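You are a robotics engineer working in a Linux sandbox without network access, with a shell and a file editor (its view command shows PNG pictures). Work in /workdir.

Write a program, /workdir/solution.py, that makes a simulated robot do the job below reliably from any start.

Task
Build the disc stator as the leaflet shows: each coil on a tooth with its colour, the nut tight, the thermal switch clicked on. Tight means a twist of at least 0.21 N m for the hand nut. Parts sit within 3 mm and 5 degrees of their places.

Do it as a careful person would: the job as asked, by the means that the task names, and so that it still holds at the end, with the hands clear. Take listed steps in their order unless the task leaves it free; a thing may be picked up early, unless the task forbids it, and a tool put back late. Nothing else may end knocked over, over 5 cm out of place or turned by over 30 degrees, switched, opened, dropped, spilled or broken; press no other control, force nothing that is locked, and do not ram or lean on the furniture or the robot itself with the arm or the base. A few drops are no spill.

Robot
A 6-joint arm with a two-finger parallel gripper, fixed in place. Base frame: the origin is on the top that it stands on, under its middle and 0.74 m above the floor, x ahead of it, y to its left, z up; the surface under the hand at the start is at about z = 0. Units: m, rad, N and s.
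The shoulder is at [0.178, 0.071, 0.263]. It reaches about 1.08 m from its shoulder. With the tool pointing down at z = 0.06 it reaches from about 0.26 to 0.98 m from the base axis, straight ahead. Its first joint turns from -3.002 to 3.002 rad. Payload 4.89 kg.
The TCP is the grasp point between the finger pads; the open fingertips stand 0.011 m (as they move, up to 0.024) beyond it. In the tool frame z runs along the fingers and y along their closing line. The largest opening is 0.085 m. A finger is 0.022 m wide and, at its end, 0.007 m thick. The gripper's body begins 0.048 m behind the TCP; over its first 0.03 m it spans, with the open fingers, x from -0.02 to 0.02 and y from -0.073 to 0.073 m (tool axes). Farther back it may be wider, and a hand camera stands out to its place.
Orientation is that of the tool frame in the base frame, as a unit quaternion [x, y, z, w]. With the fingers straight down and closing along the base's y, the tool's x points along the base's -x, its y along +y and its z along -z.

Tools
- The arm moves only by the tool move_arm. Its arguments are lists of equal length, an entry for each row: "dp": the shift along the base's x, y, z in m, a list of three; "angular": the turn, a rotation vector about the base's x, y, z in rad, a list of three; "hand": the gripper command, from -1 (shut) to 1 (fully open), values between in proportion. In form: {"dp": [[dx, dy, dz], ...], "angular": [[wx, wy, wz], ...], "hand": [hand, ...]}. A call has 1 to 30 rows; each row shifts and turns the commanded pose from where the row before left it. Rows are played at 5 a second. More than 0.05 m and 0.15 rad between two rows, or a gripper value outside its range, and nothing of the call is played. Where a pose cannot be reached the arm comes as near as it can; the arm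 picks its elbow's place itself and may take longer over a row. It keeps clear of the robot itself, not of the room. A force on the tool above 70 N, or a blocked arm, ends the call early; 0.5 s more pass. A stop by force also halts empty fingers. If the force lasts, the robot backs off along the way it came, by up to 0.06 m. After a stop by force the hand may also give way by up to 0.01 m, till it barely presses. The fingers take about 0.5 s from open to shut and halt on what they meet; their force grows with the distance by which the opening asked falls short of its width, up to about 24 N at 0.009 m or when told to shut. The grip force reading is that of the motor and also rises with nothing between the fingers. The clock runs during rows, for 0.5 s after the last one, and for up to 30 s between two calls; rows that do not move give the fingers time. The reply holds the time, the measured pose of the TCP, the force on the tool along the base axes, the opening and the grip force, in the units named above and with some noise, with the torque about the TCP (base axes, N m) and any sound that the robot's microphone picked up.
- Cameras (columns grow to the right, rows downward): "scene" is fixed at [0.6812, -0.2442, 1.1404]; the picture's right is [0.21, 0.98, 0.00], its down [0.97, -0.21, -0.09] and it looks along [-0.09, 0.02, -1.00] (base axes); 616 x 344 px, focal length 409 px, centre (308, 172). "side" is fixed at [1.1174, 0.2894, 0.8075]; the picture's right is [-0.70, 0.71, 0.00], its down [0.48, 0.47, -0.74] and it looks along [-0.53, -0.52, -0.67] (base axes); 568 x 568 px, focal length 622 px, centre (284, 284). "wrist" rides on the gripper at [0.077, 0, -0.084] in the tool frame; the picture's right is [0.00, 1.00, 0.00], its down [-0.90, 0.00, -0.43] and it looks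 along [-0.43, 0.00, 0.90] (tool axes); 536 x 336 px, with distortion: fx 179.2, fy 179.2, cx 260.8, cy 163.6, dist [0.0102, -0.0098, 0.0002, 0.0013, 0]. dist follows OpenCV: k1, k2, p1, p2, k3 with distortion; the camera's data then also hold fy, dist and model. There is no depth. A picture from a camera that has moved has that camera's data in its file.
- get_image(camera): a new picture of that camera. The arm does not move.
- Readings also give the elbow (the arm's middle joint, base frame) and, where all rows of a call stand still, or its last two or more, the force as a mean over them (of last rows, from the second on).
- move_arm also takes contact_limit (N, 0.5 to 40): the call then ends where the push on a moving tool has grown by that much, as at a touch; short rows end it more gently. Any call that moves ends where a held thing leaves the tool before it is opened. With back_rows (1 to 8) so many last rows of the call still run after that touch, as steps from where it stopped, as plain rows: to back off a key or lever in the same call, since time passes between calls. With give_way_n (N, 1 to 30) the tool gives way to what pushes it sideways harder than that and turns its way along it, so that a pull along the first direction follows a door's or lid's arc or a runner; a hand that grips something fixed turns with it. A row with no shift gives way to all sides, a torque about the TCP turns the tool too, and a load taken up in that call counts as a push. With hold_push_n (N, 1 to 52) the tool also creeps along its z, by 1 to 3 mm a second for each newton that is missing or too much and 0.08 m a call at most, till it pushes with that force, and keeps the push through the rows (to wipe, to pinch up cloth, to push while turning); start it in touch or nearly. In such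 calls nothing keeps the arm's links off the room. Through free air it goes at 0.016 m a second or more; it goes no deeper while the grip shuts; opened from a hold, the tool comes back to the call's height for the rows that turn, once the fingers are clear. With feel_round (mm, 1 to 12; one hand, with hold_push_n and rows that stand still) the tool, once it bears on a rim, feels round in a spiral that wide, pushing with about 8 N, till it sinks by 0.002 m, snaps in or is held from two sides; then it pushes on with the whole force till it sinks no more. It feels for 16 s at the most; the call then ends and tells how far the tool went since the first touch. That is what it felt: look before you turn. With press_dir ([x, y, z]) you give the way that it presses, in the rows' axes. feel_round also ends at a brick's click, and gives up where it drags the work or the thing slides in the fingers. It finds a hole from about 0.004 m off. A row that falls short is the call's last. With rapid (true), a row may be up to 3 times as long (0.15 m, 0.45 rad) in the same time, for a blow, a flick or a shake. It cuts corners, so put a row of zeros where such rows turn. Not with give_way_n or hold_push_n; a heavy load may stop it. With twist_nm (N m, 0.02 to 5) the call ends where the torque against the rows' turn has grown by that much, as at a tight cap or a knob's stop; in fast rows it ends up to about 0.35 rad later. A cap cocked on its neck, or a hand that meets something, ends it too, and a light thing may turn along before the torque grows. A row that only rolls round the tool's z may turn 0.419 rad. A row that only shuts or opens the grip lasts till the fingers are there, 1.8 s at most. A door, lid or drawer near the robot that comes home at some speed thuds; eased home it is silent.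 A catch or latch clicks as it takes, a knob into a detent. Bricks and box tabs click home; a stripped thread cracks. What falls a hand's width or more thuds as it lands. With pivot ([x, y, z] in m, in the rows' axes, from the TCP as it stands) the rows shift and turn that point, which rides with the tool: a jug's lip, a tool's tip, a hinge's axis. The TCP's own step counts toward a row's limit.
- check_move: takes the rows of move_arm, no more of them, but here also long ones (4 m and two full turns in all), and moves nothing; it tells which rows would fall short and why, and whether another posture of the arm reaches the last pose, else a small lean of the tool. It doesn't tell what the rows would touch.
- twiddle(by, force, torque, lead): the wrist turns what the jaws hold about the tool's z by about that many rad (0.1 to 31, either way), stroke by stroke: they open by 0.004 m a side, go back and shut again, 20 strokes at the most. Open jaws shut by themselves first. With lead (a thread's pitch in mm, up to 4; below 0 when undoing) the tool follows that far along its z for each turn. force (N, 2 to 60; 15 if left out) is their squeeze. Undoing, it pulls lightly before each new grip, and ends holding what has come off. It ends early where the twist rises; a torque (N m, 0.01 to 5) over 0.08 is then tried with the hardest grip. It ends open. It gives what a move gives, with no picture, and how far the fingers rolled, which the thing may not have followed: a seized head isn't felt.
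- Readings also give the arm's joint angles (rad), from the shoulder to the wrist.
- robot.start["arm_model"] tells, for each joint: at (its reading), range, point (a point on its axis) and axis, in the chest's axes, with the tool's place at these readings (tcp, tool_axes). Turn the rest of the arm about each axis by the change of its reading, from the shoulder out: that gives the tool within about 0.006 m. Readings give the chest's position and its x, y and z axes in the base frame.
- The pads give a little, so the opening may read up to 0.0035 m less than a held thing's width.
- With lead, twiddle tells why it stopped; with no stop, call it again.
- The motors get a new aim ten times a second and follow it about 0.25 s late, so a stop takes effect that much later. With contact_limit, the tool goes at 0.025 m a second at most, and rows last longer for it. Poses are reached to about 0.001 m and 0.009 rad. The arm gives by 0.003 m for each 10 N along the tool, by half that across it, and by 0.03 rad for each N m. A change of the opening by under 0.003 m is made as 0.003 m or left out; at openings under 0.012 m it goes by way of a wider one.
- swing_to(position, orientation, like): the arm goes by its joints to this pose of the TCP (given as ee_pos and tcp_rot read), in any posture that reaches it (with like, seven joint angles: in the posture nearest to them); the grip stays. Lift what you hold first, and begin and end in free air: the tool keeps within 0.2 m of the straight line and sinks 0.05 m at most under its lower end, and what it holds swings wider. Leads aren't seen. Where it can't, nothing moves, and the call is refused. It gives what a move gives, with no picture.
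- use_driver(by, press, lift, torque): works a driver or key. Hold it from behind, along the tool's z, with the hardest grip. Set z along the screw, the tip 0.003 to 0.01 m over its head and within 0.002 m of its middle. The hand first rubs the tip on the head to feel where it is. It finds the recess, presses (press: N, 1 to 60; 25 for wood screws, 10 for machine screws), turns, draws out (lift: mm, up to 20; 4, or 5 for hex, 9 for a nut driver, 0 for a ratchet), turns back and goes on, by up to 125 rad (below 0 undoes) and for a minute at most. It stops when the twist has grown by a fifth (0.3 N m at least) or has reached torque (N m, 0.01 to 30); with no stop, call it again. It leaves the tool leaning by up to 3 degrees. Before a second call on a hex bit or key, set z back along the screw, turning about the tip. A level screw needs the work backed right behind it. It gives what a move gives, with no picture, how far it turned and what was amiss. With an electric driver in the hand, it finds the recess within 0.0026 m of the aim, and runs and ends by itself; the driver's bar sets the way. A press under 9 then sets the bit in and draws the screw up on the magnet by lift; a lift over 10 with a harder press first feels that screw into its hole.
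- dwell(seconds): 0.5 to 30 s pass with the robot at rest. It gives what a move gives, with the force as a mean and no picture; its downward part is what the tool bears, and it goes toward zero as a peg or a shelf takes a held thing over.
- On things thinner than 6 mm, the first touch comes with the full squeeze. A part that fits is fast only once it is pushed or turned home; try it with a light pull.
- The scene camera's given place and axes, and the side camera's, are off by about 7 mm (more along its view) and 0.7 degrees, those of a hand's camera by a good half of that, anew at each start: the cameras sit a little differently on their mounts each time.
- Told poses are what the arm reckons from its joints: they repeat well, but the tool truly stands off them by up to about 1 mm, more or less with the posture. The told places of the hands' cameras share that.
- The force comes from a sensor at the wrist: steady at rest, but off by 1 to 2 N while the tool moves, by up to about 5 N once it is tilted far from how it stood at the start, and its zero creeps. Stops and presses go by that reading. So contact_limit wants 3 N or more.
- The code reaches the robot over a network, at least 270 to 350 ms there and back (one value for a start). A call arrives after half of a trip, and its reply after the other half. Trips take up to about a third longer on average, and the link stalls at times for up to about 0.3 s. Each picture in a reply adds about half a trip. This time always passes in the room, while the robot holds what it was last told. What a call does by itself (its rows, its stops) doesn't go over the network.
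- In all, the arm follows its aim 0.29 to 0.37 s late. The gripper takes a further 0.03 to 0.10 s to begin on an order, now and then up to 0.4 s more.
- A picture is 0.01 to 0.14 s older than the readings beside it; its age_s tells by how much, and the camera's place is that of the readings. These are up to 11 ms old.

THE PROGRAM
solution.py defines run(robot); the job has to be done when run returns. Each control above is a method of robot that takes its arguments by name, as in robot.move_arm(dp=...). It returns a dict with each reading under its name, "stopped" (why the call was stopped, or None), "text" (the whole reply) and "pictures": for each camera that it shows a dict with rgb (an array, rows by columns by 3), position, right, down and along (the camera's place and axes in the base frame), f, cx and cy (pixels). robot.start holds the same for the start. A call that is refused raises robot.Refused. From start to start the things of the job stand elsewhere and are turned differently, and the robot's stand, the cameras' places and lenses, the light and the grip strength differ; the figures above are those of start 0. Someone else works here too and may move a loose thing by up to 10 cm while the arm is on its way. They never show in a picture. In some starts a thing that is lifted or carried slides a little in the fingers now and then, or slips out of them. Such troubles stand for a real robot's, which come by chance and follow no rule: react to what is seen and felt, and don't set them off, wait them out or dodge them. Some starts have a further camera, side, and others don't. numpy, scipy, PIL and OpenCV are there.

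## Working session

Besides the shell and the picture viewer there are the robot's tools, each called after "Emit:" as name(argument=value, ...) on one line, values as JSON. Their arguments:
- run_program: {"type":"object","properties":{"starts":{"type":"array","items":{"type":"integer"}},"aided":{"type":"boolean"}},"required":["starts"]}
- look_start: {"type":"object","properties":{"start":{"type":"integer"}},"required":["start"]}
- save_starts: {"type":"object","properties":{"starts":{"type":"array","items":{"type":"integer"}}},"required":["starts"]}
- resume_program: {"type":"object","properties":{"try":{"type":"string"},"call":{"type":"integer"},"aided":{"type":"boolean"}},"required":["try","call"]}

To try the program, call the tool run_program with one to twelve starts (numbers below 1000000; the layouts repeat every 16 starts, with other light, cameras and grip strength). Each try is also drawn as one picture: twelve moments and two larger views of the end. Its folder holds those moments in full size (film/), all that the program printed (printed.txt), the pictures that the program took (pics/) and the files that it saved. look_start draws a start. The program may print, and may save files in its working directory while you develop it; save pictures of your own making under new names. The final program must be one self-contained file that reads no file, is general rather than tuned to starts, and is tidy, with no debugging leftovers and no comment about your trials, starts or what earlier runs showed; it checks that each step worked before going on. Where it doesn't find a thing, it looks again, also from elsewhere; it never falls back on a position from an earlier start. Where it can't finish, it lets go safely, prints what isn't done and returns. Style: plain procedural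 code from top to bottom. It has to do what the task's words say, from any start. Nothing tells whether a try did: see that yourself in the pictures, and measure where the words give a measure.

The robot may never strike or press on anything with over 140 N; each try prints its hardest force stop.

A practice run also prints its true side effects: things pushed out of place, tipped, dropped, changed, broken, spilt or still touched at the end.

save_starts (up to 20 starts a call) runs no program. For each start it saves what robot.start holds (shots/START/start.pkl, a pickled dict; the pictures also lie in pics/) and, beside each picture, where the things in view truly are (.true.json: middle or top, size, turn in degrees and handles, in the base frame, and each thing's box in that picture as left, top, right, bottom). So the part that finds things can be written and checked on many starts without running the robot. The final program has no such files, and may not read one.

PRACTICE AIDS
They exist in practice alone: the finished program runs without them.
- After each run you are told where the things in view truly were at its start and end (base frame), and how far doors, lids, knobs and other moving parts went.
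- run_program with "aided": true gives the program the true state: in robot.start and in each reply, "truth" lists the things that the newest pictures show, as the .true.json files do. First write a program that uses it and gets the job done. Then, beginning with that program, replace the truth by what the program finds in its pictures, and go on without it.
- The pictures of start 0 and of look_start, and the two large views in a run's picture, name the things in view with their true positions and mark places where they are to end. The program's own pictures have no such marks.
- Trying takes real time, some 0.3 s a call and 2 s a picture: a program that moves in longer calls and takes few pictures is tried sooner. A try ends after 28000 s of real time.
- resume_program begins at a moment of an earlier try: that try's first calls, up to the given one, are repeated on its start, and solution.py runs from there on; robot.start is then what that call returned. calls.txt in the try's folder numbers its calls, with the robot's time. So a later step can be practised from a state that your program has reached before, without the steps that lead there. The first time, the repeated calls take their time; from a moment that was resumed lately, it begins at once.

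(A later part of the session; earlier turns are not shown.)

View /workdir/runs/078_start193/film.png

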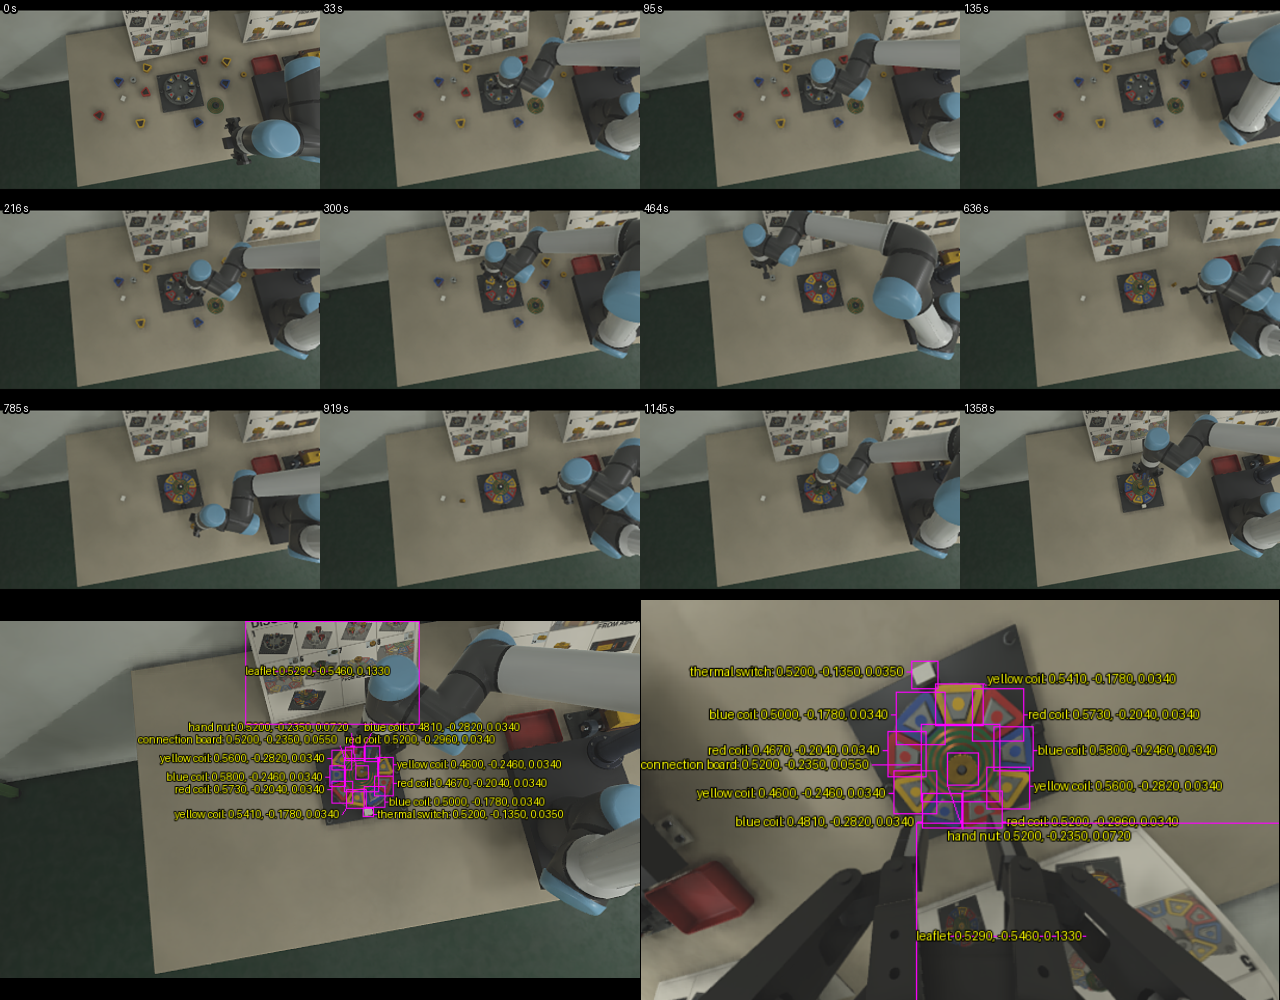

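View /workdir/runs/078_start196/film.png

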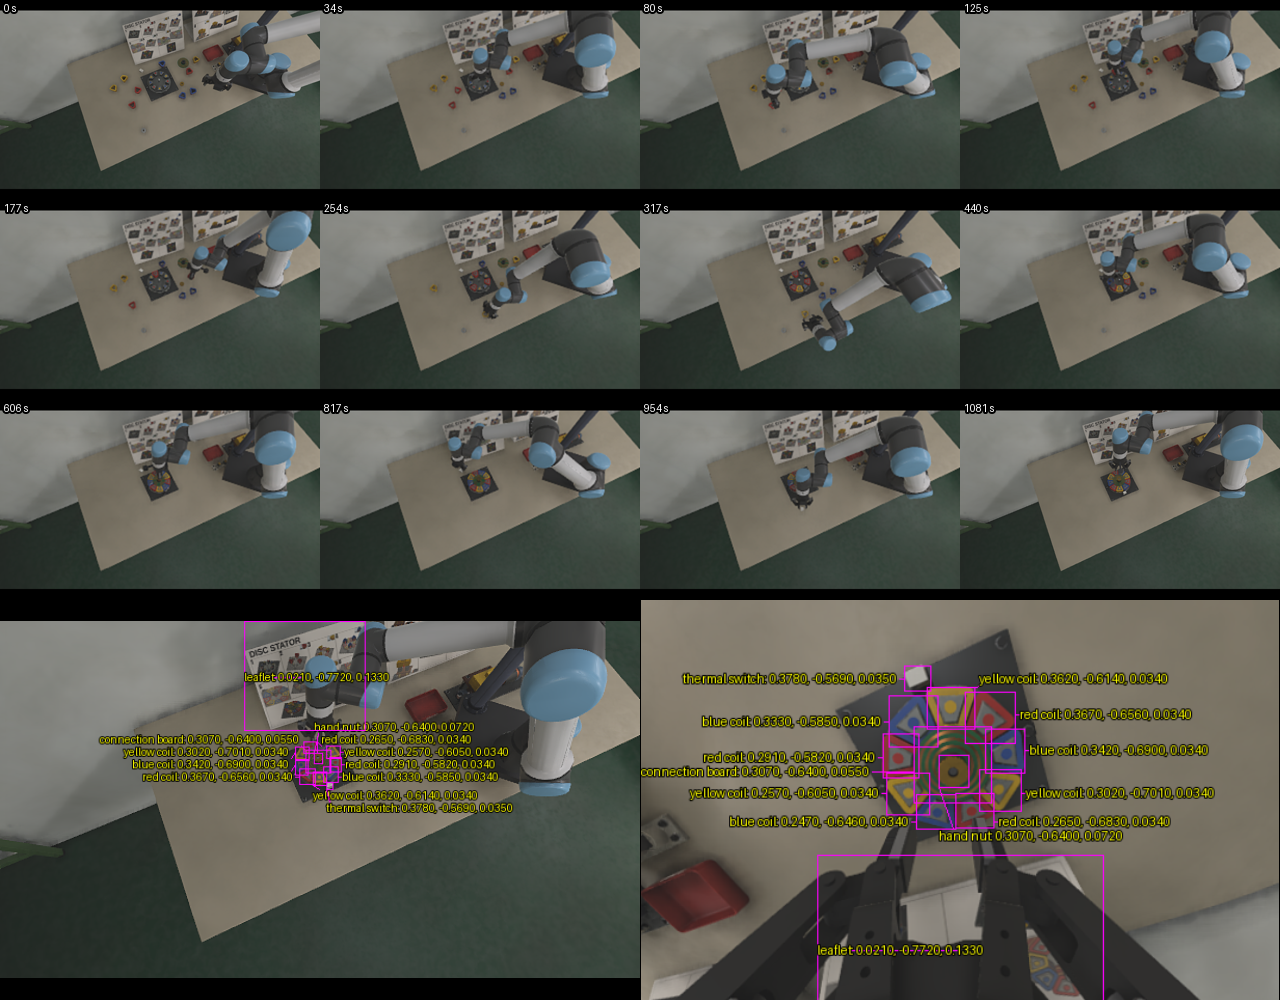

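```bash
cd /workdir; md5sum solution.py tmp/final_v9.py runs/078_start204/solution.py; grep -nE "log\(|open\(|pickle|truth|import " solution.py; grep -n "#" solution.py | cut -c1-130; python3 -m pyflakes solution.py 2>&1 | head; cat runs/078_*/printed.txt | sort | uniq -c; for d in runs/078_*; do echo -n "$d slips $(grep -c slipped $d/printed.txt) misses $(grep -c 'did not close' $d/printed.txt); "; done
```

```text
5e4097ecb16e1e26c0fc2e48183e1e4e  solution.py
5e4097ecb16e1e26c0fc2e48183e1e4e  tmp/final_v9.py
5e4097ecb16e1e26c0fc2e48183e1e4e  runs/078_start204/solution.py
5:from contextlib import suppress
6:from types import SimpleNamespace
8:import cv2
9:import numpy as np
10:from scipy.optimize import least_squares
11:from scipy.spatial.transform import Rotation
219:    logs = np.log(np.maximum(rgb, 0) + 4)
17:# The arm and its hand.
25:# What stands round the work: the robot's raised plate and its post and, seen from the stator, leaflets and another job.
33:# The stator, in its own frame: x points from the stud to the switch holder.
43:# The parts: their sizes, and their tints (log red/green, log blue/green) beside the table's.
58:# How far a part may be shifted along, and turned about, the base's axes when it is fitted to a picture.
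73:# ---------------------------------------------------------------- poses
118:# ---------------------------------------------------------------- the arm's posture
169:# ---------------------------------------------------------------- pictures
223:# ---------------------------------------------------------------- keeping clear
311:# ---------------------------------------------------------------- moving
451:# ---------------------------------------------------------------- looking
497:# ---------------------------------------------------------------- the stator
617:# ---------------------------------------------------------------- seeing the parts
842:# ---------------------------------------------------------------- keeping track of the loose parts
1011:# ---------------------------------------------------------------- picking up and putting down
1199:# ---------------------------------------------------------------- fitting
python3.13: No module named pyflakes
     12 The stator is built.
      4 Trying again: the blue coil slipped out of the fingers.
      1 Trying again: the centre bush slipped out of the fingers.
      1 Trying again: the fingers did not close on the blue coil.
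      1 Trying again: the fingers did not close on the hand nut.
      2 Trying again: the fingers did not close on the red coil.
      1 Trying again: the fingers did not close on the yellow coil.
      1 Trying again: the hand nut is upside down.
      1 Trying again: the hand nut slipped out of the fingers.
      1 Trying again: the red coil slipped out of the fingers.
      1 Trying again: the thermal switch slipped out of the fingers.
      1 Trying again: the yellow coil slipped out of the fingers.
runs/078_start192 slips 0 misses 0; runs/078_start193 slips 2 misses 0; runs/078_start194 slips 0 misses 1; runs/078_start195 slips 0 misses 0; runs/078_start196 slips 2 misses 0; runs/078_start197 slips 1 misses 0; runs/078_start198 slips 0 misses 1; runs/078_start200 slips 0 misses 0; runs/078_start201 slips 2 misses 1; runs/078_start202 slips 0 misses 1; runs/078_start203 slips 2 misses 1; runs/078_start204 slips 0 misses 0; 
```

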